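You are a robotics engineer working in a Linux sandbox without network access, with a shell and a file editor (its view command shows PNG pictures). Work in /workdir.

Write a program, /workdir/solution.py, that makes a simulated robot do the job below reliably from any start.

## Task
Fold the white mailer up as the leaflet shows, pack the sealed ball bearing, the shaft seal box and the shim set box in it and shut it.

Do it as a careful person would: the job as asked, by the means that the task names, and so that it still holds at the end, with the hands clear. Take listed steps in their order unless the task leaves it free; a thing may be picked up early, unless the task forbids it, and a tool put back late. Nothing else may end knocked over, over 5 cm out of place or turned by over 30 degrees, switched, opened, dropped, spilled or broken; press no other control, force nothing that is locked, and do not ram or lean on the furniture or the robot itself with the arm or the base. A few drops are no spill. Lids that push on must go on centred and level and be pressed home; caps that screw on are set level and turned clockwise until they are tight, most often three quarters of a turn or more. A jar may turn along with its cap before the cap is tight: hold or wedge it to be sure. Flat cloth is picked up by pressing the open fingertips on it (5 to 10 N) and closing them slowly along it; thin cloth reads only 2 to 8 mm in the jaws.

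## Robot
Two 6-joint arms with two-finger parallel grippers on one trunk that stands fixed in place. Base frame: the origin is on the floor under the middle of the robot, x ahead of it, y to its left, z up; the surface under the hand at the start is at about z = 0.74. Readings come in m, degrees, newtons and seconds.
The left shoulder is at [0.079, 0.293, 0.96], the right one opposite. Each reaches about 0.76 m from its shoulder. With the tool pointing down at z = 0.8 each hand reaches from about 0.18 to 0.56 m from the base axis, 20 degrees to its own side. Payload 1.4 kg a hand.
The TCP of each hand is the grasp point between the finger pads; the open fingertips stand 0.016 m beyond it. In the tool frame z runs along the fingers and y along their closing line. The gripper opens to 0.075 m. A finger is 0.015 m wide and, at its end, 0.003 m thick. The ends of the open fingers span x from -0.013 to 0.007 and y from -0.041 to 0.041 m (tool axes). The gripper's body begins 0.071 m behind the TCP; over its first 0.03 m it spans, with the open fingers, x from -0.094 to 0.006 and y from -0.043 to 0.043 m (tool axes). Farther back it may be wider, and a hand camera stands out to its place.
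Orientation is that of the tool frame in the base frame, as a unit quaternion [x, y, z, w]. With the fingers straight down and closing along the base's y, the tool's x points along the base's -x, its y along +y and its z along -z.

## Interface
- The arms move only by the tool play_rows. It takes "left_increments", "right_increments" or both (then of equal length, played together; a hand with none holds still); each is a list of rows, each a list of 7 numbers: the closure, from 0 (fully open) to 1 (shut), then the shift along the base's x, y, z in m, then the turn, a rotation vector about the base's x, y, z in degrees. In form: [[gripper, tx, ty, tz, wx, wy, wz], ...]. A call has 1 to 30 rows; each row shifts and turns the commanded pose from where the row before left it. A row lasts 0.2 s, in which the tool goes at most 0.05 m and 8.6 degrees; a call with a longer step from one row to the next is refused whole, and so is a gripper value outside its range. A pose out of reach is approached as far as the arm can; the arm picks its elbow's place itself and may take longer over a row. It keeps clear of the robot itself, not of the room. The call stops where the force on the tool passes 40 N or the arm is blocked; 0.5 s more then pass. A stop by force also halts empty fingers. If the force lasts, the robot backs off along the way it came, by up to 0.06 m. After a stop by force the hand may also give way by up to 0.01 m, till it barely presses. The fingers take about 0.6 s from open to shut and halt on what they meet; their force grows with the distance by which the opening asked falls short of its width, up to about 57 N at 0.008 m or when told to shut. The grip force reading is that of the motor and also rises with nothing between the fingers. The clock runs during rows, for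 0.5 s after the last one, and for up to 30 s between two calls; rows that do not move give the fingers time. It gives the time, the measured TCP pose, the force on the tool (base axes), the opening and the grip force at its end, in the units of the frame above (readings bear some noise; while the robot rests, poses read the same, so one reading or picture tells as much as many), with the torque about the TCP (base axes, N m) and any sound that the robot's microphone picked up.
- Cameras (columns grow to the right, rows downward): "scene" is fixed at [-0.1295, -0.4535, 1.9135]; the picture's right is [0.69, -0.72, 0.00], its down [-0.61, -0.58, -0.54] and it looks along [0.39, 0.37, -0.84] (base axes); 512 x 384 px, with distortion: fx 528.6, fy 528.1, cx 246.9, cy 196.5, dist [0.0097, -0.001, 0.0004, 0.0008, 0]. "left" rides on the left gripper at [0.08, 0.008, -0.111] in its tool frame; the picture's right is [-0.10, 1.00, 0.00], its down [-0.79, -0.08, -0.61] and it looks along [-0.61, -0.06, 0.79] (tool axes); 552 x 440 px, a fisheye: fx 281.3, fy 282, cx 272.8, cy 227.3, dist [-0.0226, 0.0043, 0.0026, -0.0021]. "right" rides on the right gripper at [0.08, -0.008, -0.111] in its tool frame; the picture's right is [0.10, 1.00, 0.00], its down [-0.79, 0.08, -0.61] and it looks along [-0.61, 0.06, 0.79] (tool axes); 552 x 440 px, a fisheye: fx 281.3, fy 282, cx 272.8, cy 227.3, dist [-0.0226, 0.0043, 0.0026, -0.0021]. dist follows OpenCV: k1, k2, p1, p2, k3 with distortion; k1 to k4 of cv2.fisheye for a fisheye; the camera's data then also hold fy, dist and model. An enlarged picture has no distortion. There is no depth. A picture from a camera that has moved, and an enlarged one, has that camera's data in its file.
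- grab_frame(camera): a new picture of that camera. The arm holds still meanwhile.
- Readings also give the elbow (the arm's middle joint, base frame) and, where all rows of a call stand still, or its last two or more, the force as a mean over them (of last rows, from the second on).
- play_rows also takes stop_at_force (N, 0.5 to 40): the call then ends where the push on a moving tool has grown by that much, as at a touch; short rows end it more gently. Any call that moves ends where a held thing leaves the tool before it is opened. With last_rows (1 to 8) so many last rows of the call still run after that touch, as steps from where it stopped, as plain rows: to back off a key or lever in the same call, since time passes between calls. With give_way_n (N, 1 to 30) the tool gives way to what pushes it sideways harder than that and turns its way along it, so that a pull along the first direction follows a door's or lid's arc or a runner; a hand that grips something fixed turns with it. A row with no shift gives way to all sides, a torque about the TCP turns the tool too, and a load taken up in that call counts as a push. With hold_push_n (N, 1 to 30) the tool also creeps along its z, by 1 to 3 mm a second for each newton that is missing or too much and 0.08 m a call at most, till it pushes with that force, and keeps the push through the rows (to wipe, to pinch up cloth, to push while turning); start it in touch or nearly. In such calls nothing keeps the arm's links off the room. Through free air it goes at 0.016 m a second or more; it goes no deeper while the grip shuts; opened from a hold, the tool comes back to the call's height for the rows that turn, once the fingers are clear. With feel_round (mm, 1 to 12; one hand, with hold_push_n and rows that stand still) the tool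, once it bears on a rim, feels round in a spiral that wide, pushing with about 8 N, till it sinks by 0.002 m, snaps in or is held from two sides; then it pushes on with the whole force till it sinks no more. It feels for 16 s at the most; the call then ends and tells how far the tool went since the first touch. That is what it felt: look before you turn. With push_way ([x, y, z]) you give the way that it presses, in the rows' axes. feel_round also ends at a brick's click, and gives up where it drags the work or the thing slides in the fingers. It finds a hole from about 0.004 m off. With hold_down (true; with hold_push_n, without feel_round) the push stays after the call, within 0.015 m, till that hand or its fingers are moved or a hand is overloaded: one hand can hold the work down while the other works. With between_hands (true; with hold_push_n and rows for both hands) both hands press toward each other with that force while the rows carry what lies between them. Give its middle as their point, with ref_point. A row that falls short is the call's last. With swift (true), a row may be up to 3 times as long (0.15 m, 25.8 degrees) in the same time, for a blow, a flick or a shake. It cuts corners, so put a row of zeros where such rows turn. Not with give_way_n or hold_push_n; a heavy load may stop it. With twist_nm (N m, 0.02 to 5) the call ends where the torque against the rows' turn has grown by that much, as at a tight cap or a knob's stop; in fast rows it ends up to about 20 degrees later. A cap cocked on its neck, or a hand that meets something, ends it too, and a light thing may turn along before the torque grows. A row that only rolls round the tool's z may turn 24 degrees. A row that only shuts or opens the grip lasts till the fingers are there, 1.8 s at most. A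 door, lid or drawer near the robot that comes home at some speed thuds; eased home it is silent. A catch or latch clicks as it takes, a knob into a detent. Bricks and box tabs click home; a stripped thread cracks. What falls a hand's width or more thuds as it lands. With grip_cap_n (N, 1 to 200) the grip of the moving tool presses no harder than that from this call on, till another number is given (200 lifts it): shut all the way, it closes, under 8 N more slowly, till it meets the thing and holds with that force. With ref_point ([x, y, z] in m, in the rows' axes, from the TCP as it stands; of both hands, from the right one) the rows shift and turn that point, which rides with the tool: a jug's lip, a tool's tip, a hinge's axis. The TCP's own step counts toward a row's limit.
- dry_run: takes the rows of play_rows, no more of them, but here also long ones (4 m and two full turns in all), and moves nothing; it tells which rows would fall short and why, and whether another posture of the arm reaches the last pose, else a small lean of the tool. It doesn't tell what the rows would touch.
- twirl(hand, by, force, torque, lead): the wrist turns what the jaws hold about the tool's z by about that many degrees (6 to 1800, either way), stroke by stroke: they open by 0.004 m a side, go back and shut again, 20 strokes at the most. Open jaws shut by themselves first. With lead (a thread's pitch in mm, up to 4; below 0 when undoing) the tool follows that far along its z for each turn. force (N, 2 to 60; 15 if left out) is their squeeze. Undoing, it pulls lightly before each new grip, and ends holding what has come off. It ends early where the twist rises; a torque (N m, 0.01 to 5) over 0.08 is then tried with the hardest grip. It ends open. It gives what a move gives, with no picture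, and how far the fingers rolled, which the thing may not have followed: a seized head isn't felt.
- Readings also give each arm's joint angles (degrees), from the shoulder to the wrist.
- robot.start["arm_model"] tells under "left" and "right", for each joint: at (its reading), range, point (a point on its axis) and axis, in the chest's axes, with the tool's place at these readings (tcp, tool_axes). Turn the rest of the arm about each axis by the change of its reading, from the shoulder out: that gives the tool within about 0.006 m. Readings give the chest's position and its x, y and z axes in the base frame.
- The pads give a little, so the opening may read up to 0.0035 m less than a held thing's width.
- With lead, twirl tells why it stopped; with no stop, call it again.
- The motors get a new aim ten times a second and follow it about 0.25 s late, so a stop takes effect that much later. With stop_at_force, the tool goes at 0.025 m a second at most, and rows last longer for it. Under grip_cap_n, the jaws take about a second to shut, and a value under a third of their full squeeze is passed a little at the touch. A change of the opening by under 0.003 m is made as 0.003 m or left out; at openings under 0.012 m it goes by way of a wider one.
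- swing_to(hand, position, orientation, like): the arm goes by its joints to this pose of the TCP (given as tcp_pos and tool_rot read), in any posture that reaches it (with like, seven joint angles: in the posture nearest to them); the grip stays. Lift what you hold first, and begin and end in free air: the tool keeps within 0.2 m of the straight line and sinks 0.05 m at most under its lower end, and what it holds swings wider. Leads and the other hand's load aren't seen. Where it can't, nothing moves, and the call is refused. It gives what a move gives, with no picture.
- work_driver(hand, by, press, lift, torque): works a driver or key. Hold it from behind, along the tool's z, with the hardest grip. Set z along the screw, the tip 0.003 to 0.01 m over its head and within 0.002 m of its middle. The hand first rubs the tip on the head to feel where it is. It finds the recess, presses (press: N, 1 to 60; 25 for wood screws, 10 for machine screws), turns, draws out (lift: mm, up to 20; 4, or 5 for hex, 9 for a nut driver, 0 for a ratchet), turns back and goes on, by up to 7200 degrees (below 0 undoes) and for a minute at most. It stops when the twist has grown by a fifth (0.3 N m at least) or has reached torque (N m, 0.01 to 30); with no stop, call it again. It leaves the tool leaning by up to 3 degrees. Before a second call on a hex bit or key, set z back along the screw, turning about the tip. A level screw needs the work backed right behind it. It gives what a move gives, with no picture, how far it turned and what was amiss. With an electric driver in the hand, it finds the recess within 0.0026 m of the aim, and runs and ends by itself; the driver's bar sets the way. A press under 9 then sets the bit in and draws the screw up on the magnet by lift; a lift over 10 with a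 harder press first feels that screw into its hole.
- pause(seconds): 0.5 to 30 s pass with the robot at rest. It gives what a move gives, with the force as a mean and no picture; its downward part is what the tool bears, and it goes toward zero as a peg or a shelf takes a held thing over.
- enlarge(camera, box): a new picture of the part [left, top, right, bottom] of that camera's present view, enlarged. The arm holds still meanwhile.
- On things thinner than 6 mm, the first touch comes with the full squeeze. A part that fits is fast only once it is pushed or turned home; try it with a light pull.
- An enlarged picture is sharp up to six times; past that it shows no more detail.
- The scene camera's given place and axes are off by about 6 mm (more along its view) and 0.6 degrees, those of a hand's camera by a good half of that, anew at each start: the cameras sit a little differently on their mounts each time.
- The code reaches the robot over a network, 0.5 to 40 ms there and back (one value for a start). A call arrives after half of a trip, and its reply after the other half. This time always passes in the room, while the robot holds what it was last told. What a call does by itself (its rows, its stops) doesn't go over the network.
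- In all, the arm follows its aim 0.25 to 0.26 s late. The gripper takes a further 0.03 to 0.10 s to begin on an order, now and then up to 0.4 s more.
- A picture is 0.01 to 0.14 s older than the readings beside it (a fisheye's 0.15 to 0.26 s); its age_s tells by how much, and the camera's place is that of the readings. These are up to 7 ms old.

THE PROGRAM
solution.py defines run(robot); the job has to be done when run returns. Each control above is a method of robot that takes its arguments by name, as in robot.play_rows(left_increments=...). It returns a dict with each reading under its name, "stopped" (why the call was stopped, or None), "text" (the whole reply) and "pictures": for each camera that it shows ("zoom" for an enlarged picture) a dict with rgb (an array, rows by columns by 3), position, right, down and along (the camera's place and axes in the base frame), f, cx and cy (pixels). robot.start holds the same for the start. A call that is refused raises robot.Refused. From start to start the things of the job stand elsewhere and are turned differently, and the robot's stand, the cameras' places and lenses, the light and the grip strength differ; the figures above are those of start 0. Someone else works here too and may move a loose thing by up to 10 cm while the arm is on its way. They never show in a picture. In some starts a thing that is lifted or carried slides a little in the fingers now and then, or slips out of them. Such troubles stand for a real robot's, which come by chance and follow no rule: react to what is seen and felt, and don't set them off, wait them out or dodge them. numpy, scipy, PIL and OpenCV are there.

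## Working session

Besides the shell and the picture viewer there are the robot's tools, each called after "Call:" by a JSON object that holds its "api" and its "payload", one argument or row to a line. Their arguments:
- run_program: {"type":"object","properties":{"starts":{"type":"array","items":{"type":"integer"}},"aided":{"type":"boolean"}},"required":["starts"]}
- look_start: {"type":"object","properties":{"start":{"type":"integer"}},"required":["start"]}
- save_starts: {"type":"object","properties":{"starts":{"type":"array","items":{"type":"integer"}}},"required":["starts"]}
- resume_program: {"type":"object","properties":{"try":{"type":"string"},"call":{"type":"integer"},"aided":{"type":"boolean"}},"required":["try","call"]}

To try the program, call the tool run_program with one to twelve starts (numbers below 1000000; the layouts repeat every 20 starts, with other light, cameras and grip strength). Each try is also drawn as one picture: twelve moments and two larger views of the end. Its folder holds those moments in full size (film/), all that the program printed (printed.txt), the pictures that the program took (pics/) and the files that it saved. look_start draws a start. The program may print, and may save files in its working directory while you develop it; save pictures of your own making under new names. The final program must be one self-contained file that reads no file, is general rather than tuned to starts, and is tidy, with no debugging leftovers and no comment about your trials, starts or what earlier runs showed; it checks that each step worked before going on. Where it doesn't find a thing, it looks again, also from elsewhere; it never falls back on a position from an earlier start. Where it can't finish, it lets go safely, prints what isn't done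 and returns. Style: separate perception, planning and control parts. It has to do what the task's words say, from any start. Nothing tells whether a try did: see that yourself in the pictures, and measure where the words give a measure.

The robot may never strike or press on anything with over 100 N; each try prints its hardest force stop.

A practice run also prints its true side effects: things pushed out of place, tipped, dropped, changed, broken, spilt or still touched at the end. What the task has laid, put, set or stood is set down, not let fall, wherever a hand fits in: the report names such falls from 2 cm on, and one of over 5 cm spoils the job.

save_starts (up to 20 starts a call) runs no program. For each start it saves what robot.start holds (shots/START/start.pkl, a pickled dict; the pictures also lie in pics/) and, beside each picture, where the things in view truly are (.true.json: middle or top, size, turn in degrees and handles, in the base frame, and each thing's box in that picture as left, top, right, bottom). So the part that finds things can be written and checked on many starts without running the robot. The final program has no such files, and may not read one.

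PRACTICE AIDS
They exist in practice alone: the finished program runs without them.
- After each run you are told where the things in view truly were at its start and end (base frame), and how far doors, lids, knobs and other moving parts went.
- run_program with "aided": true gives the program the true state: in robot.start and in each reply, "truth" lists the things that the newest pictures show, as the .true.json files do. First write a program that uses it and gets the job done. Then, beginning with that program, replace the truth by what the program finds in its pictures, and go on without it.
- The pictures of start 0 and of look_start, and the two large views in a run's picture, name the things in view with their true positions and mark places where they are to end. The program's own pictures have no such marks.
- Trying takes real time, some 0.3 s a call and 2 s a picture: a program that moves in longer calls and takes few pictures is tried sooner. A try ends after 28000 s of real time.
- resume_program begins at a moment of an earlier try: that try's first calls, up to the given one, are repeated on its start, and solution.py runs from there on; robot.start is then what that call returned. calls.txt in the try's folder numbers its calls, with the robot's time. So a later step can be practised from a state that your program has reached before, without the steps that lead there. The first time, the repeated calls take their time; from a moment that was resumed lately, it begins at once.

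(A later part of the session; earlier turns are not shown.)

```bash
cd /workdir && cat src/c_plan.py src/d_arms.py
```

```text
# ======================================================================================
# Planning
# ======================================================================================

OPEN = 75.0
DOWN = np.diag([-1.0, 1.0, -1.0])
MIRROR = np.diag([1.0, -1.0, 1.0, 1.0])
CORNER = (7, 0, 16)
U, V, Z = np.eye(3)

# One leg of a path: the pose, jaw opening (mm) and load (N, N m) to end with (None: as they are),
# the longest step (mm), the least number of rows, and whether to go by the joints.
Way = namedtuple("Way", "pose gap load step rows free", defaults=(None, None, None, 25, 1, False))
NO_LOAD = np.zeros(6)


def tool(yaw=0, out=0, lean=0):
    """The right hand pointing down, turned by yaw, with its wrist out to its side and leaning toward the robot."""
    return rot_y(-lean) @ rot_x(out) @ rot_z(yaw) @ DOWN


def spot(panel, angles, u, v, z=CARD / 2):
    """Where a point of the flat blank is at these fold angles (mm)."""
    return apply(panel_pose(panel, angles), np.array([u, v, z]) * MM) / MM


def crease_moment(length, angle):
    """What it takes to bend a crease of that length (mm) by an angle from its rest, in N m."""
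    return 1.2 * length * MM * np.clip(angle / 7, -1, 1)


def ramp(x, *pairs):
    return np.interp(x, *zip(*pairs))


def behind(rot, gap, inward):
    """The lower corner of the face of the open finger that pushes along inward."""
    return 7, -np.sign(rot[:, 1] @ inward) * gap / 2, 16


class Station:
    """Paths on the mailer. They are written for the right hand and mirrored for the left."""

    def __init__(self, frame, hand):
        self.frame = frame
        self.flip = MIRROR if hand == "left" else np.eye(4)

    def pose(self, rot, place, point=TIP, carrier=np.eye(4)):
        """The pose that has a point of the tool at a place, perhaps on a panel that carries it."""
        local = pose(rot, (np.array(place, float) - rot @ np.array(point, float)) * MM)
        return self.frame @ self.flip @ carrier @ local @ self.flip

    def way(self, rot, place, point=TIP, carrier=np.eye(4), push=None, at=None, twist=(0, 0, 0), **options):
        """A leg to that pose. The tool pushes (N) at its point, or at another place, and twists (N m)."""
        goal = self.pose(rot, place, point, carrier)
        if push is not None:
            frame = self.frame @ self.flip
            force = frame[:3, :3] @ np.array(push, float)
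            where = apply(carrier, np.array(place) * MM) if at is None else np.array(at) * MM
            torque = frame[:3, :3] @ np.array(twist, float) * np.linalg.det(self.flip)
            options["load"] = np.r_[force, np.cross(apply(frame, where) - goal[:3, 3], force) + torque]
        return Way(goal, **options)

    # ---- Holding the card down

    def hold(self, u, v, rot, force, brace=0 * Z):
        """The way above a place, and the ways to press on it, braced against what the other hand will do."""
        place = np.array([u, v, CARD])
        return (self.way(rot, place + 12 * Z, CORNER, gap=0),
                [self.way(rot, place, CORNER, step=5), self.way(rot, place, CORNER, push=-force * Z, rows=3),
                 self.way(rot, place, CORNER, push=brace - force * Z, rows=2)])

    # ---- Prying a flat panel up by the friction of a fingertip on its edge, then swinging it from behind

    def pry(self, rot, gap, edge, inward, crease, top, squeeze):
        """The way beside the edge, the ways to bear on it, the ways up along edge(angle), and the ways off."""
        point, flat = behind(rot, gap, inward), edge(0) * [1, 1, 0]
        bear = [self.way(rot, flat - 5 * inward - 5 * Z, point, step=4),
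                self.way(rot, flat + 12 * inward - 4 * Z, point, rows=4),
                self.way(rot, flat + 14 * inward - Z, point, rows=4),
                self.way(rot, flat - 3 * Z, point, rows=4, push=squeeze * inward),
                self.way(rot, flat + Z, point, rows=4, push=squeeze * inward)]
        rise = []
        for angle in spaced(0, top, top / 10):
            across = unit(edge(angle + 1) - edge(angle))
            lift = crease_moment(crease, angle) * np.radians(1) / (np.linalg.norm(edge(angle + 1) - edge(angle)) * MM)
            rise.append(self.way(rot, edge(angle), point, push=lift * across + squeeze * (across[2] * inward - across @ inward * Z)))
        off = [self.way(rot, edge(0.55 * top), point, push=2 * inward, rows=3),
               self.way(rot, edge(0.55 * top) - 14 * inward, point, load=NO_LOAD, rows=2)]
        return self.way(rot, flat - 5 * inward + 8 * Z, point, gap=gap), bear, rise, off

    def swing(self, rot, gap, hinge, inward, width, angle, effort=0, **options):
        """A finger behind a panel: the edge lies on the finger's face, from upright on its tip lies on the panel."""
        along, across = sind(angle) * Z - cosd(angle) * inward, cosd(angle) * Z + sind(angle) * inward
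        place = np.array([*hinge, CARD / 2]) + width * along - CARD / 2 * across
        place += ramp(angle, (75, 10), (95, 0)) * unit(0.17 * inward - Z) - ramp(angle, (75, 0), (95, 13)) * along
        push = effort / (width * MM) * across + ramp(angle, (40, 2), (75, 0)) * inward
        return self.way(rot, place, behind(rot, gap, inward), gap=gap, **({"push": push} if effort else {}), **options)

    def wing_lift(self):
        rot, hinge, width = tool(0, 10, 20), (190, -86.8), 53.9

        def edge(angle):
            return spot("right lid wing", {"right lid wing": angle}, 190, -86.8 - width, 0)

        def way(angle, effort=0, more=0, **options):
            return self.swing(rot, 56, hinge, V, width + more, angle, effort * crease_moment(110, angle), **options)

        under = [way(13, more=9, step=6), way(17, step=6)]
        away = [way(75, load=NO_LOAD, rows=2), way(45, step=15), way(35, more=25)]
        return self.pry(rot, 56, edge, V, 110, 42, 6), under, [way(a, 1) for a in spaced(17, 105, 7.5)], away

    def front_start(self, v=-60, press=26):
        """One fingertip stands on the floor behind the crease, the other nips the edge, and the hand rolls over the first."""
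        def way(lean, span, z, press=0, effort=0, **options):
            rot, turn = tool(90, 8, lean), effort * crease_moment(190, 3 - lean)
            return self.way(rot, [-54, v, z], behind(rot, span, -U), twist=turn * V,
                            push=turn / 0.063 * (cosd(lean) * Z - sind(lean) * U) - press * Z, **options)

        stand = [way(4, OPEN, CARD, step=4), way(3, OPEN, CARD, press, rows=6)]
        nip = [way(3, 70, CARD, press, gap=0, rows=5), Way(rows=3)]
        roll = [way(lean, 69, CARD, press, 1) for lean in spaced(3, -43, 3.5)]
        off = [way(-22, 69, CARD, 15, rows=6), way(-22, OPEN, CARD, 6, gap=OPEN, rows=3), way(-22, OPEN, 20, load=NO_LOAD)]
        return way(4, OPEN, 12, gap=OPEN), stand, nip, roll, off

    def front_lift(self):
        hinge, width = (-61.5, -70), 62.7

        def way(angle, effort=0, more=0, **options):
            rot, gap = tool(90, ramp(angle, (15, 8), (100, 35)), 10), ramp(angle, (50, 56), (110, 36))
            return self.swing(rot, gap, hinge, U, width + more, angle, effort * crease_moment(190, angle), **options)

        under = [way(12, more=9, step=6), way(15, step=6)]
        away = [way(a, (a - 75) / 80) for a in spaced(152, 80, 9)] + [way(70, load=NO_LOAD, rows=2), way(70, more=30)]
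        return under, [way(a, 1) for a in spaced(15, 152, 6.6)], away

    # ---- The back wall, carried by the lid's wing with the lid folding back

    def on_wing(self, back, lid, wing, depth=17, effort=0, **options):
        wall, top = effort * crease_moment(190, back), effort * crease_moment(175, lid)
        carrier = panel_pose("right lid wing", {"back wall": back, "lid": lid, "right lid wing": wing})
        return self.way(rot_z(4) @ tool(0, 90), [170, -86.8 - depth, CARD / 2], carrier=carrier,
                        push=(cosd(back) * Z - sind(back) * U) * (wall - top) / 0.063, twist=-top * V,
                        at=[61.5 + 63 * cosd(back), -60, 63 * sind(back)], **options)

    def back_fold(self, wing):
        def lid(back):
            return ramp(back, (40, 0), (75, -32), (152, -108))

        reach = [self.on_wing(0, 0, wing + 8, 85, gap=24), self.on_wing(0, 0, wing + 3, 58), self.on_wing(0, 0, wing, step=8)]
        over = [self.on_wing(b, lid(b), ramp(b, (0, wing), (45, 35)), effort=1, step=15) for b in spaced(0, 152, 5)]
        back = [self.on_wing(152 - 66 * t, -108 + 52 * t, 35, effort=1 - t, step=15) for t in spaced(0, 1, 0.1)]
        away = [Way(load=NO_LOAD, rows=2), Way(gap=34, rows=3), self.on_wing(86, -56, 35, 85, step=15)]
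        return reach, over, back, away

    # ---- An ear pinched and twisted, far enough to spring back to a right angle

    def ear_twist(self, wall, wall_angle, start):
        """A front ear is met turned, to spare the wrist's range; a back ear tilted, to pass the lid's wing."""
        sign, ear = -1 if wall == "front" else 1, f"right {wall} ear"
        lean, first, tilt = (0, max(start, 18), 0) if wall == "front" else (35, start, 20)
        rot = np.array([[0, 0, -sign], [-sign, 0, 0], [0, 1, 0]]) @ rot_y(-lean)

        def way(angle, back=0, effort=0, askew=0, **options):
            raised = wall_angle + tilt * (1 - askew) * ramp(angle, (start, 0.4), (50, 0))
            carrier = panel_pose(ear, {wall + " wall": raised, ear: angle})
            return self.way(rot_x(askew * (start - first)) @ rot_y(-askew * tilt) @ rot,
                            [sign * (61.5 + 42), -94.8 - 34, CARD / 2 - askew * tilt / 8], (1, 0, 16 + back), carrier,
                            push=0 * Z, twist=-sign * effort * crease_moment(57, angle) * Z, **options)

        return ([way(start, 38, askew=1, gap=26), way(start, askew=1, step=10)],
                way(first, gap=0, rows=4), [way(a, effort=1) for a in spaced(first, 152, 6.4)],
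                [way(a, effort=(a - 86) / 66) for a in spaced(152, 86, 6.4)] + [Way(gap=24, rows=2), way(86, 45, step=15)])

    # ---- A side wall rolled in: one finger turns the inner wall over, the other comes to back the outer wall

    def side_roll(self):
        def shape(turn):
            outer = ramp(turn, (0, 0), (75, 30), (190, 90))
            return {"right outer wall": outer, "right wall top": (turn - outer) / 2, "right inner wall": (turn - outer) / 2}

        def edge(turn):
            return spot("right inner wall", shape(turn), 0, -228.9, 0)

        def way(turn, effort=1, **options):
            angles = shape(turn)
            tip = spot("right inner wall", angles, -8, -168 - 39, 0)
            if turn < 65:
                tip = edge(turn) - 8 * U + 22 * (cosd(65) * V - sind(65) * Z)
            span = (tip - [0, -99, 25])[1:]
            out = ramp(turn, (170, 45), (190, np.degrees(np.arctan2(span[1], span[0]))))
            gap = ramp(turn, (60, 0), (130, 64), (165, 64), (190, np.linalg.norm(span)))
            levers = [(tip - spot("right wall top", angles, 0, -164.7))[1:], (tip - [0, -98.3, CARD / 2])[1:]]
            moments = [crease_moment(117, angles["right wall top"]), crease_moment(123, angles["right outer wall"])]
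            alone = np.linalg.lstsq([(z * MM, -v * MM) for v, z in levers], moments, rcond=0.15)[0]
            share = ramp(turn, (185, 0), (205, 1))
            push = (1 - share) * alone + share * np.array([4, 3 * cosd(turn)])
            return self.way(tool(0, out, 8), tip, (1, gap / 2, 16), gap=gap, push=effort * np.r_[0, push], **options)

        low = tool(0, 45, 8)
        under = [self.way(low, [-8, -250, 24], gap=0), self.way(low, [-8, -236, 9], step=8), self.way(low, [-8, -219, 9], step=8)]
        return self.pry(tool(0, 10, 8), 56, edge, V, 180, 75, 5), under, [way(t) for t in spaced(20, 270, 7)]


def slide(hand, frames, u, v, rot, force):
    """The ways of a fingertip that presses on the blank and takes it through these frames."""
    ways = [Station(frame, hand).hold(u, v, rot, force)[1][1]._replace(rows=1) for frame in frames]
    for before, way in zip(ways, ways[1:]):
        way.load[:3] += 0.55 * force * unit(way.pose[:3, 3] - before.pose[:3, 3] + 1e-6 * Z)
    return ways[1:] + [ways[-1]._replace(rows=3)]


# Where the right hand stands (turn, place in mm) to see the blank and learn its arm's errors.
SURVEY = [(tool(0, 0, 6), (310, -125, 980)), (tool(10, 10, 25), (480, -130, 880)), (tool(0, 50, 0), (420, -150, 860)),
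          (tool(-45, 5, 0), (370, -130, 850)), (tool(25, 10, 8), (370, -220, 830)), (tool(90, 35, 10), (370, -110, 850)),
          (tool(90, 5, -5), (290, -160, 830)), (tool(30, 0, -10), (340, -130, 880))]
# ======================================================================================
# Control
# ======================================================================================


class Trouble(Exception):
    """A step that did not work and cannot be mended."""


class Arm:
    """What one arm is asked to do, and the corrections that make it do so."""

    def __init__(self, hand, start):
        self.hand = hand
        self.chain = Chain(start["arm_model"][hand], np.array(start["chest position"]))
        self.errors = Errors(self.chain)
        self.gap = OPEN
        self.lost = False
        self.restart(start)

    def restart(self, reply):
        """Takes up the arm where it stands."""
        self.q = read_joints(reply, self.hand)
        self.command = read_pose(reply, self.hand)
        self.side = np.zeros(6)
        self.trim = np.zeros(6)
        self.load = NO_LOAD
        self.trail = []

    def true_pose(self, q):
        return self.errors.true_pose(q, self.chain.sag(q, self.load))

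    def joints_for(self, goal, near, load=NO_LOAD):
        return self.errors.joints_for(goal, near, self.chain.sag(near, load))

    def give(self, load):
        """How far a load would move the free hand."""
        jac = self.chain.jacobian(self.q)[1]
        return jac[:3] @ (jac.T @ load * (1 / STIFFNESS + FLEX))

    def step_to(self, q, load):
        """The commands that bring the joints to q against their friction, with a load on the tool."""
        side = np.clip(self.side + (q - self.q) / np.radians(0.15), -1, 1)
        self.trim = self.trim * (1 - abs(side - self.side) / 3)
        self.q, self.load, self.side = q, load, side
        weight, work = self.chain.torques(q, load)
        aim = q + (FRICTION + GEAR_FRICTION * abs(weight - work)) * side - DROOP * weight + self.trim + work / STIFFNESS
        goal = self.chain.forward(np.clip(aim, self.chain.limits[:, 0] + 0.01, self.chain.limits[:, 1] - 0.01))
        distance, angle = apart(self.command, goal)
        count = int(max(distance / 0.048, angle / 8.4)) + 1
        start, rows = self.command, []
        for i in range(count):
            aim = blend(start, goal, (i + 1) / count)
            turn = np.degrees(log_rot(aim[:3, :3] @ self.command[:3, :3].T))
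            rows.append([1 - self.gap / OPEN, *(aim[:3, 3] - self.command[:3, 3]), *turn])
            self.command = aim
            self.trail.append((aim, q, load, self.gap))
        return rows

    def rows_for(self, ways):
        rows = []
        for way in ways:
            start, q, gap, load = self.true_pose(self.q), self.q, self.gap, self.load
            goal = start if way.pose is None else way.pose
            new_gap = gap if way.gap is None else way.gap
            new_load = load if way.load is None else way.load
            distance, angle = apart(start, goal)
            count = int(np.ceil(max(distance / (way.step * MM), angle / 6.5, way.rows, 1) - 0.05))
            if way.free:
                end = self.joints_for(goal, self.seed_for(goal))[0]
                count = max(count, int(np.ceil(abs(end - q).max() / np.radians(6.5))))
            for i in range(1, count + 1):
                t = i / count
                self.gap = gap + (new_gap - gap) * t
                share = load + (new_load - load) * t
                if way.free:
                    self.trim = self.trim * (1 - t)
                    joints = q + (end - q) * t
                else:
                    joints = self.joints_for(blend(start, goal, t), self.q, share)[0]
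                rows += self.step_to(joints, share)
        return rows

    def seed_for(self, goal):
        """The posture from which the goal is reached best."""
        seeds = [np.r_[self.chain.home[:5], roll] for roll in np.radians([-80, 0, 80])]
        return min((self.chain.solve(goal, seed) for seed in seeds), key=lambda found: round(found[1], 4))[0]


class Arms:
    """Moves both arms along paths of true poses."""

    def __init__(self, robot):
        self.robot = robot
        self.reply = robot.start
        self.heard = ""
        self.arm = {hand: Arm(hand, robot.start) for hand in HANDS}

    def where(self, hand):
        return self.arm[hand].true_pose(read_joints(self.reply, hand))

    def aim(self, hand):
        return self.arm[hand].true_pose(self.arm[hand].q)

    def opening(self, hand):
        return self.reply[hand + "_gripper_width"] / MM

    def move(self, paths, **options):
        """Plays a list of ways for each hand, both at once."""
        return self.play({hand: self.arm[hand].rows_for(ways) for hand, ways in paths.items()}, **options)

    def play(self, rows, **options):
        count = max(len(part) for part in rows.values())
        trails = {hand: self.arm[hand].trail[-len(part):] for hand, part in rows.items()}
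        for hand, part in rows.items():
            self.arm[hand].trail = []
            part += [[part[-1][0], 0, 0, 0, 0, 0, 0]] * (count - len(part))
        for first in range(0, count, 30):
            chunk = {hand + "_increments": [[float(x) for x in row] for row in part[first:first + 30]]
                     for hand, part in rows.items()}
            self.reply = self.robot.play_rows(**chunk, **options)
            self.heard += str(self.reply.get("sound") or "")
            short = re.search(r"out of reach.*?row (\d+)", self.reply["text"])
            if not short and not self.reply["stopped"]:
                continue
            for hand, trail in trails.items():
                arm = self.arm[hand]
                arm.lost = True
                if short:
                    arm.command, arm.q, arm.load, arm.gap = trail[min(first + int(short[1]), len(trail)) - 1]
                else:
                    arm.restart(self.reply)
            return False
        return True

    def follow(self, hand, ways, chunk=3, hold=0, stray=np.inf):
        """Plays a path against creases in short calls, and holds its end for some seconds.

        While the hand lags, the planned load is scaled up and the aim runs ahead; far behind, the path waits."""
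        effort, lead, ahead = 1.0, 0.0, Z
        places = [apply(p, np.array(TIP) * MM) for p in [self.aim(hand)] + [way.pose for way in ways]]
        legs = []
        for way, step in zip(ways, np.diff(places, axis=0)):
            ahead = unit(step) if np.linalg.norm(step) > 0.5 * MM else ahead
            legs.append((way, ahead))
        parts = [legs[i:i + chunk] for i in range(0, len(legs), chunk)]
        for part in parts + [[(ways[-1]._replace(rows=7), ahead)]] * round(hold / 2):
            for _ in range(4):
                if not self.move({hand: [way._replace(pose=pose(place=lead * MM * ahead) @ way.pose, load=way.load * effort)
                                         for way, ahead in part]}):
                    return False
                way, ahead = part[-1]
                miss = apply(way.pose - self.where(hand), np.array(TIP) * MM) / MM
                lag = miss @ ahead
                if -miss @ unit(way.load[:3] + 1e-6 * Z) > stray:
                    return False
                swing = 0.3 * self.arm[hand].give(way.load) @ ahead / MM
                gain = 0.6 * lag / (swing ** 2 + 3 ** 2)
                effort = np.clip(effort + gain * 0.3 * swing, 0.5, 2.2)
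                lead = np.clip(lead + gain * 3 ** 2, -10, 12)
                part = [(way._replace(rows=2), ahead)]
                if lag < 9:
                    break
            else:
                return False
        return True

    def resume(self, hand):
        """Makes the command of a free hand known again after a call was cut short."""
        arm = self.arm[hand]
        if not arm.lost:
            return
        standing = self.reply
        self.reply = self.robot.swing_to(hand=hand, position=standing[hand + "_tcp_pos"],
                                         orientation=standing[hand + "_tool_rot"], like=standing[hand + "_joint angles"])
        arm.restart(standing)
        arm.lost = False

    def settle(self, *hands, within=1.5):
        """Trims the joints of free hands till they stand where they are meant to."""
        for _ in range(3):
            rows = {}
            for hand in hands:
                arm = self.arm[hand]
                if np.linalg.norm(apply(self.where(hand) - self.aim(hand), np.array(TIP) * MM)) < within * MM:
                    continue
                miss = arm.q - read_joints(self.reply, hand)
                off = abs(miss) >= np.radians(0.17)
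                pulling = np.sign(miss) * arm.side > 0.99
                arm.trim = arm.trim + np.where(off, miss * np.where(pulling, 0.9, 0.3), 0)
                arm.side = np.where(off, np.sign(miss), arm.side)
                rows[hand] = arm.step_to(arm.q, arm.load) + arm.step_to(arm.q, arm.load)
            if not rows:
                return
            self.play(rows)

    def wait(self, seconds):
        self.reply = self.robot.pause(seconds=seconds)
```

```bash
cd /workdir && cat src/e_eyes.py src/f_job.py lab.py exp.py
```

```text
class Eyes:
    """What is known of the mailer, kept up to date with the hand cameras."""

    def __init__(self, arms):
        self.arms = arms
        self.white = {}
        self.frame = None
        self.angles = {name: 0.0 for name in PANELS if name != "floor"}
        self.sightings = []
        self.tips = {hand: ([], []) for hand in HANDS}
        self.lens = {}

    def view(self, hand):
        """A new picture, placed where the camera truly is."""
        picture = self.arms.robot.grab_frame(camera=hand)["pictures"][hand]
        arm, q = self.arms.arm[hand], read_joints(self.arms.reply, hand)
        self.white.setdefault(hand, white_of(picture))
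        mount = inverse(arm.chain.forward(q)) @ camera_pose(picture)
        self.lens[hand] = View(picture, mount, self.white[hand])
        return self.lens[hand].placed(arm.true_pose(q) @ mount @ arm.errors.camera)

    def sight_blank(self, hand):
        """Notes where a camera sees the flat blank and its own fingertips."""
        view, arm, q = self.view(hand), self.arms.arm[hand], read_joints(self.arms.reply, hand)
        for found, near in zip(self.tips[hand], self.lens[hand].project(APEXES)):
            found.append(find_tip(view, near))
        guess, share = find_blank(view, TABLE)
        best = max((fit(view, frame, {}, {}, (20, 4), (30, 20, 14, 9, 5, 3, 2))
                    for frame in (guess, self.frame) if frame is not None), key=lambda found: found.matched)
        if best.matched > 90 and best.spread[:3].max() < 2.5:
            self.sightings.append(Sighting(hand, q, arm.chain.sag(q), self.lens[hand].place, inverse(view.place) @ best.frame))
            self.frame = best.frame if self.frame is None else self.frame

    def calibrate(self):
        """Corrects both arms by the sightings so far, and tells whether these agree."""
        tips = {hand: (self.lens[hand], [np.median([p for p in found if p is not None] or [[np.nan] * 2], 0)
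                                         for found in self.tips[hand]]) for hand in HANDS}
        chains = {hand: arm.chain for hand, arm in self.arms.arm.items()}
        errors, self.frame, scatter = calibrate(chains, self.sightings, tips, self.frame)
        for hand in HANDS:
            self.arms.arm[hand].errors = errors[hand]
        return scatter < 2 and all(sum(s.hand == hand for s in self.sightings) >= 5 for hand in HANDS)
PARK = {hand: Station(np.eye(4), hand).pose(tool(30, 10), [330, -240, 960]) for hand in HANDS}
SLANT = tool(90, 30)
SET_TIME = 6
NIP = 15


class Job:
    """The steps of the job."""

    def __init__(self, arms, eyes):
        self.arms = arms
        self.eyes = eyes

    def station(self, hand):
        return Station(self.eyes.frame, hand)

    def route(self, hand, way, height=105):
        """The ways up from where the hand is, across above that height (mm) and down to a pose."""
        level = TABLE + height * MM
        up, over = self.arms.aim(hand).copy(), way.pose.copy()
        for p in (up, over):
            p[2, 3] += max(0, level - apply(p, np.array(TIP) * MM)[2])
        ease = [Way(pose(place=[0, 0, min(rest, over[2, 3] - way.pose[2, 3])]) @ way.pose, step=step)
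                for rest, step in ((0.025, 25), (0.008, 10), (0, 4))]
        return [Way(up, load=NO_LOAD), Way(over, gap=way.gap, free=True, step=40), *ease, Way(rows=2)]

    def go(self, ways, height=105):
        """Brings free hands to the ends of these ways."""
        self.arms.move({hand: self.route(hand, way, height) for hand, way in ways.items()})
        self.arms.settle(*ways)

    def park(self, *hands):
        self.arms.move({hand: self.route(hand, Way(PARK[hand])) for hand in hands})
        for hand in hands:
            self.arms.resume(hand)

    def hold(self, hand, u, v, rot=SLANT, force=18, brace=0 * Z, other=None, height=105):
        """Presses the card down with one hand, while the other goes to its own start."""
        above, press = self.station(hand).hold(u, v, rot, force, brace)
        self.go({hand: above, **({OTHER[hand]: other} if other else {})}, height)
        self.arms.move({hand: press})

    def let_go(self, *hands):
        lifted = {hand: pose(place=[0, 0, 0.015]) @ self.arms.aim(hand) for hand in hands}
        self.arms.move({hand: [Way(load=NO_LOAD, rows=3), Way(lifted[hand], step=8)] for hand in hands})

    def pry(self, hand, plan):
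        """Pries a flat panel up. A finger that has lost the edge shoots ahead, and tries again."""
        beside, bear, rise, off = plan
        for _ in range(4):
            self.arms.move({hand: bear})
            if self.arms.follow(hand, rise, stray=12):
                return self.arms.move({hand: off})
            self.arms.move({hand: [Way(pose(place=[0, 0, 0.02]) @ self.arms.aim(hand), load=NO_LOAD, rows=3)]})
            self.go({hand: beside}, 30)
        raise Trouble("a panel would not lift")

    def survey(self):
        """Finds the blank, and looks at it from several sides to learn the arms' errors."""
        for rot, place in SURVEY:
            shift = pose(place=[0, 0 if self.eyes.frame is None else 0.6 * self.eyes.frame[1, 3], 0])
            self.arms.move({hand: [Way(Station(shift, hand).pose(rot, place), gap=OPEN, free=True, step=40), Way(rows=3)]
                            for hand in HANDS})
            for hand in HANDS:
                self.arms.resume(hand)
                self.eyes.sight_blank(hand)
        if self.eyes.frame is None or not self.eyes.calibrate():
            raise Trouble("the blank was not seen well enough")

    def raise_wing(self):
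        pry, under, over, away = self.station("right").wing_lift()
        self.hold("left", 185, -60, tool(90, 38, 10), 17, 2.5 * V, pry[0], 60)
        self.pry("right", pry)
        self.arms.move({"right": under})
        self.arms.follow("right", over)
        self.arms.move({"right": away})
        self.let_go("left")

    def fold_back_wall(self):
        hand = "right"
        reach, over, back, away = self.station(hand).back_fold(self.eyes.angles["right lid wing"])
        self.hold("left", -18, -45, tool(90, 30, 10), other=reach[0], height=60)
        self.arms.move({hand: reach[1:]})
        self.arms.settle(hand)
        self.arms.move({hand: [Way(gap=0, rows=3)]})
        self.arms.follow(hand, over, hold=SET_TIME)
        self.arms.move({hand: back})
        self.arms.move({hand: away})
        self.let_go("left")

    def drag(self, goal, u=-10, v=140):
        """Slides the blank to a pose under a fingertip of each hand."""
        start, rot = self.eyes.frame, tool(-20, 0, 0)
        holds = {hand: self.station(hand).hold(u, -v, rot, 5) for hand in HANDS}
        self.go({hand: holds[hand][0] for hand in HANDS})
        self.arms.move({hand: holds[hand][1] for hand in HANDS})
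        distance, angle = apart(start, goal)
        shares = spaced(0, 1, 1 / max(3, distance / 0.012, angle / 3))
        self.arms.move({hand: slide(hand, [blend(start, goal, t) for t in (0, *shares)], u, -v, rot, 5) for hand in HANDS})
        self.let_go(*HANDS)

    def start_front_wall(self, hand="right"):
        above, stand, nip, roll, off = self.station(hand).front_start()
        self.park(OTHER[hand])
        self.go({hand: above}, 60)
        self.arms.move({hand: stand})
        self.arms.move({hand: nip}, grip_cap_n=NIP)
        self.arms.move({hand: roll})
        self.arms.move({hand: off})

    def fold_front_wall(self, hand="right"):
        under, over, away = self.station(hand).front_lift()
        self.hold(OTHER[hand], 20, -50, tool(90, 36), 23, -1.5 * U, under[0], 60)
        self.arms.move({hand: under[1:]}, grip_cap_n=200)
        self.arms.follow(hand, over, hold=SET_TIME)
        self.arms.move({hand: away})
        self.let_go(OTHER[hand])

    def fold_ears(self, hand):
        self.hold(OTHER[hand], 0, -195, tool(-10), 10)
        for wall in ("front", "back"):
            angles = self.eyes.angles
            reach, pinch, over, away = self.station(hand).ear_twist(wall, angles[wall + " wall"], angles[f"{hand} {wall} ear"])
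            self.go({hand: reach[0]}, 85)
            self.arms.move({hand: reach[1:]})
            self.arms.move({hand: [pinch]})
            self.arms.follow(hand, over, 8, 2)
            self.arms.move({hand: away})
        self.let_go(OTHER[hand])

    def roll_side(self, hand):
        pry, under, roll = self.station(hand).side_roll()
        self.hold(OTHER[hand], 0, -45, SLANT, 20, 2.5 * V, pry[0])
        self.pry(hand, pry)
        self.arms.move({hand: under})
        self.arms.follow(hand, roll)
        self.arms.move({hand: [Way(gap=0, rows=4)]})
        up = pose(place=[0, 0, 0.07]) @ self.arms.aim(hand)
        self.arms.move({hand: [Way(load=NO_LOAD), Way(gap=30, rows=4), Way(up)]})
        self.let_go(OTHER[hand])
"""dev harness: loads src/ parts, adds truth-based eyes, logging, checkpoints"""
import sys,glob,pickle,os,time,copy,inspect
sys.path.insert(0,'/workdir')
for _f in sorted(glob.glob('/workdir/src/[a-z]_*.py')): exec(compile(open(_f).read(),_f,'exec'),globals())
import dev
np.set_printoptions(precision=0,suppress=True,linewidth=170,floatmode='fixed')
AB=lambda n:''.join(w[0] for w in n.split()).upper()
class Tap:
    """wraps the robot: counts calls, logs notes and pictures"""
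    def __init__(s,robot,out=None):
        s.robot=robot; s.Refused=robot.Refused; s.start=dict(robot.start); s.n=0; s.log=[]; s.truth={}; s.sim=bool(robot.start.get('sim')); s.tag=''; s.last=s.start; s.probe=None
        s.f=out or (sys.stdout if s.sim else open('log.txt','w')); s.resumed=s.start['time']>1 and not s.sim; s.seen={}
        s.upd(s.start)
    def p(s,*a): print(*a,file=s.f,flush=True)
    def upd(s,r):
        for t in r.get('truth') or []:
            n=t['name'].replace('white mailer ','').replace('tuck flap','tuck'); s.truth[n]=t
    def __getattr__(s,name):
        if name.startswith('__'): raise AttributeError(name)
        def call(**k):
            r=getattr(s.robot,name)(**k); s.n+=1; s.upd(r); lite={a:b for a,b in r.items() if a not in('pictures','truth')}
            if name in('grab_frame','enlarge'): s.log.append(('pic',k['camera'],dict(list(r['pictures'].values())[0]),r.get('truth'),s.last,s.tag))
            elif name!='dry_run':
                s.last=lite; s.log.append(('move',lite,name,s.tag,k,s.probe() if s.probe else None))
                note=[x for x in r['text'].split('\n') if x and not x.startswith(('left_','right_','chest','time')) and 'allow a turn' not in x and 'stops so far' not in x]
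                if note or r['stopped']: s.p('  NOTE',s.n,r['stopped'],str(note)[:300],[(a,b) for a,b in r.items() if 'sound' in a])
            return r
        return call
    def angles(s,before=None):
        t=s.truth['white mailer']; now={AB(n):round(x['now']) for n,x in sorted(s.truth.items()) if 'now' in x}
        now['box']=f"{t['centre'][0]*1e3:.0f},{t['centre'][1]*1e3:.0f},{t['centre'][2]*1e3-741:.0f},y{(t['yaw']+270)%360-180:.0f},t{t['tilt']:.0f}"
        for n in ('sealed ball bearing','shaft seal box','shim set box'):
            if n in s.truth:
                p=apply(inverse(dev.box_frame(s.truth)),s.truth[n]['centre'])/MM
                if abs(p[0])<70 and abs(p[1])<100: now[n.split()[1]]=f"{p[0]:.0f},{p[1]:.0f},{p[2]:.0f}"
        old=before if before is not None else {}
        ch={k:v for k,v in now.items() if (v!=old.get(k) if isinstance(v,str) else abs(v-old.get(k,0))>1.5)}; old.update(ch)
        return ' '.join(f'{k}={v}' for k,v in ch.items())
    def save(s):
        if s.sim:
            ims=[]
            for l in s.log:
                if l[0]=='pic' and l[2]['rgb'] is not None: im=l[2]['rgb'].copy(); cv2.putText(im,l[5],(4,16),0,.5,(255,255,0),1); ims.append(im)
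            if ims: dev.montage(ims[::max(1,-(-len(ims)//12))][-12:],4,'/workdir/tmp/a.png',.85)
        else: pickle.dump((s.start,s.log),open('log.pkl','wb'))
_jf=Arm.joints_for; WORST={}
def _jf2(s,*a):
    q,m=_jf(s,*a)
    if m>1.5e-3 and m>WORST.get(s.hand,(0,))[0]: WORST[s.hand]=(round(float(m),3),np.degrees(q).round().astype(int).tolist())
    return q,m
Arm.joints_for=_jf2
class TruthEyes:
    def __init__(s,tap): s.tap=tap; s.read()
    def read(s):
        s.frame=dev.box_frame(s.tap.truth); s.angles={n:s.tap.truth.get(n,{}).get('now',0.) for n in PANELS if n!='floor'}
        s.items={n:pose(rot_z(t['yaw']),t['centre']) for n,t in s.tap.truth.items() if n in('sealed ball bearing','shaft seal box','shim set box')}
    def look(s,*cams):
        if s.tap.sim: s.tap.upd(dict(truth=s.tap.robot.truth(),time=0))
        else:
            for c in cams or ('scene','left','right'): s.tap.grab_frame(camera=c)
        s.read()
class Lab:
    """runs stages of the Job with per-call logging"""
    def __init__(s,robot,start_no=11,off=dev.OFF11,watch=None,out=None):
        s.tap=Tap(robot,out); s.arms=Arms(s.tap); s.done=[]; s.no=start_no; s.shown={}; s.watch=watch; s.draw=False; s.quiet=False; s.name=''
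        if s.tap.sim: FLEX[:]=0; DROOP[:]=0; robot.arms=s.arms
        else:
            for h in HANDS: s.arms.arm[h].offset=np.radians(off[h])
        if s.tap.resumed:
            c=pickle.load(open(s.nearest(s.tap.start),'rb')); s.restore(c); s.tap.upd(s.tap.start)
        s.tap.probe=lambda:{h:{k:copy.deepcopy(v) for k,v in s.arms.arm[h].__dict__.items() if k not in('chain','trail')} for h in HANDS}
        s.eyes=TruthEyes(s.tap); s.job=Job(s.arms,s.eyes); play=s.arms.play
        def logged(rows,**k):
            ok=play(rows,**k); fr=[f for f in inspect.stack(0) if f.filename.endswith(('f_job.py','exp.py'))]
            if not any(f.function=='settle' for f in inspect.stack(0)[:3]): s.see(f'{fr[0].function}:{fr[0].lineno}'+''.join(f" x{f.frame.f_locals['effort']:.1f}{f.frame.f_locals['lead']:+.0f}" for f in inspect.stack(0) if f.function=='follow') if fr else '',list(rows),fr[0].function if fr else '')
            return ok
        s.arms.play=logged
    def key(s,r): return '%.1f_%d'%(r['time'],abs(round(1e3*(r['left_tcp_pos'][0]+3*r['right_tcp_pos'][1]))))
    def nearest(s,r):
        t,k=map(float,s.key(r).split('_')); far=lambda f:(lambda a:abs(float(a[1])-t)*10+abs(float(a[2])-k))(os.path.basename(f)[:-4].split('_'))
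        return min(glob.glob('/workdir/ck/[0-9]*_*_*.pkl'),key=lambda f:(round(far(f)/3),-os.path.getmtime(f)))
    def state(s): return dict(arms={h:{k:v for k,v in s.arms.arm[h].__dict__.items() if k!='chain'} for h in HANDS},done=list(s.done),truth=s.tap.truth,n=s.tap.n,reply=s.tap.last)
    def restore(s,c):
        for h in HANDS: s.arms.arm[h].__dict__.update(c['arms'][h])
        s.done=c['done']; s.tap.truth=c['truth']; s.tap.n=s.tap.start['n0']=c['n']; s.arms.reply=c['reply']
    def see(s,tag,hands,fn):
        s.tap.tag=tag; a=s.arms; t=lambda P:apply(inverse(s.eyes.frame)@P,np.array(TIP)*MM)/MM; moving=fn in('go','park','let_go','hold')
        if s.tap.sim:
            s.tap.upd(dict(truth=s.tap.robot.truth(),time=0))
            if s.draw and not moving: s.tap.grab_frame(camera='scene')
        elif s.watch and not moving: s.tap.grab_frame(camera=s.watch if s.watch!='other' else OTHER[hands[0]])
        rep=s.tap.robot.report() if s.tap.sim else ''; i=lambda v:','.join(f'{x:.0f}' for x in v+.001)
        line=f"[{s.tap.n}] {tag.split(':')[-1] if not moving else fn} "+' '.join(f"{h[0]}({i(t(a.where(h)))}) e({i(t(a.where(h))-t(a.aim(h)))}) w{a.opening(h):.0f}" for h in hands)+' '+s.tap.angles(s.shown)+' '+rep+(f' REACH {WORST}' if WORST else '')
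        if not s.quiet or WORST or 'WARN' in rep: s.tap.p(line)
        WORST.clear()
    def stage(s,name,fn,*a):
        if name in s.done: return
        s.tap.p('--',name); fn(*a); s.done.append(name); s.tap.tag=name+' end'; s.eyes.look(); os.makedirs('/workdir/ck',exist_ok=True)
        if not s.tap.sim:
            s.arms.wait(.5); pickle.dump(s.state(),open(f"/workdir/ck/{s.no}_{s.key(s.arms.reply)}.pkl",'wb'))
        else: pickle.dump((s.state(),s.tap.robot.snap()),open(f'/workdir/ck/sim_{name}.pkl','wb'))
        s.tap.p(f'== {name} done: call {s.tap.n} t={s.arms.reply["time"]:.0f}',s.tap.angles())
from lab import *
def stages(L):
    J=L.job
    return [('wing',J.raise_wing),('back',J.fold_back_wall),('drag',lambda:J.drag(pose(place=[.365,0,.74]))),('nip',J.start_front_wall),('front',J.fold_front_wall),
            ('earsR',J.fold_ears,'right'),('earsL',J.fold_ears,'left'),('rollL',J.roll_side,'left'),('rollR',J.roll_side,'right')]
UPTO='rollR'; WATCH='other'
OK=dict(nip=lambda a:a['front wall']>12,wing=lambda a:a['right lid wing']>35,back=lambda a:a['back wall']>65,front=lambda a:a['front wall']>65,
        earsR=lambda a:min(a['right front ear'],a['right back ear'])>60,earsL=lambda a:min(a['left front ear'],a['left back ear'])>60,
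        rollL=lambda a:a['left inner wall']>75,rollR=lambda a:a['right inner wall']>75)
def run(robot):
    L=Lab(robot,watch=WATCH)
    try:
        for n,f,*a in stages(L):
            L.stage(n,f,*a)
            if n==UPTO or not OK.get(n,lambda a:True)(L.eyes.angles): break
    finally: L.tap.save()
ITEMS=[('sealed ball bearing',(.477,.334),0),('shaft seal box',(.584,-.193),-78),('shim set box',(.42,-.291),17)]
if __name__=='__main__':
    import sim,argparse
    p=argparse.ArgumentParser(); p.add_argument('first'); p.add_argument('last',nargs='?'); p.add_argument('-q',action='store_true'); p.add_argument('-v',default='-35,30'); a=p.parse_args()
    S=sim.Sim(pose=(.331,0,0),items=ITEMS); S.view=eval(a.v); L=Lab(S); L.draw=not a.q; L.quiet=a.q; st=stages(L); names=[s[0] for s in st]; i=names.index(a.first); j=names.index(a.last or a.first)
    if i:
        c,d=pickle.load(open(f'/workdir/ck/sim_{names[i-1]}.pkl','rb')); S.load(d); L.restore(c); L.eyes.look(); L.tap.angles(L.shown)
    try:
        for n,f,*k in st[i:j+1]:
            L.stage(n,f,*k)
            if not OK.get(n,lambda a:True)(L.eyes.angles): break
    finally: L.tap.save()
```

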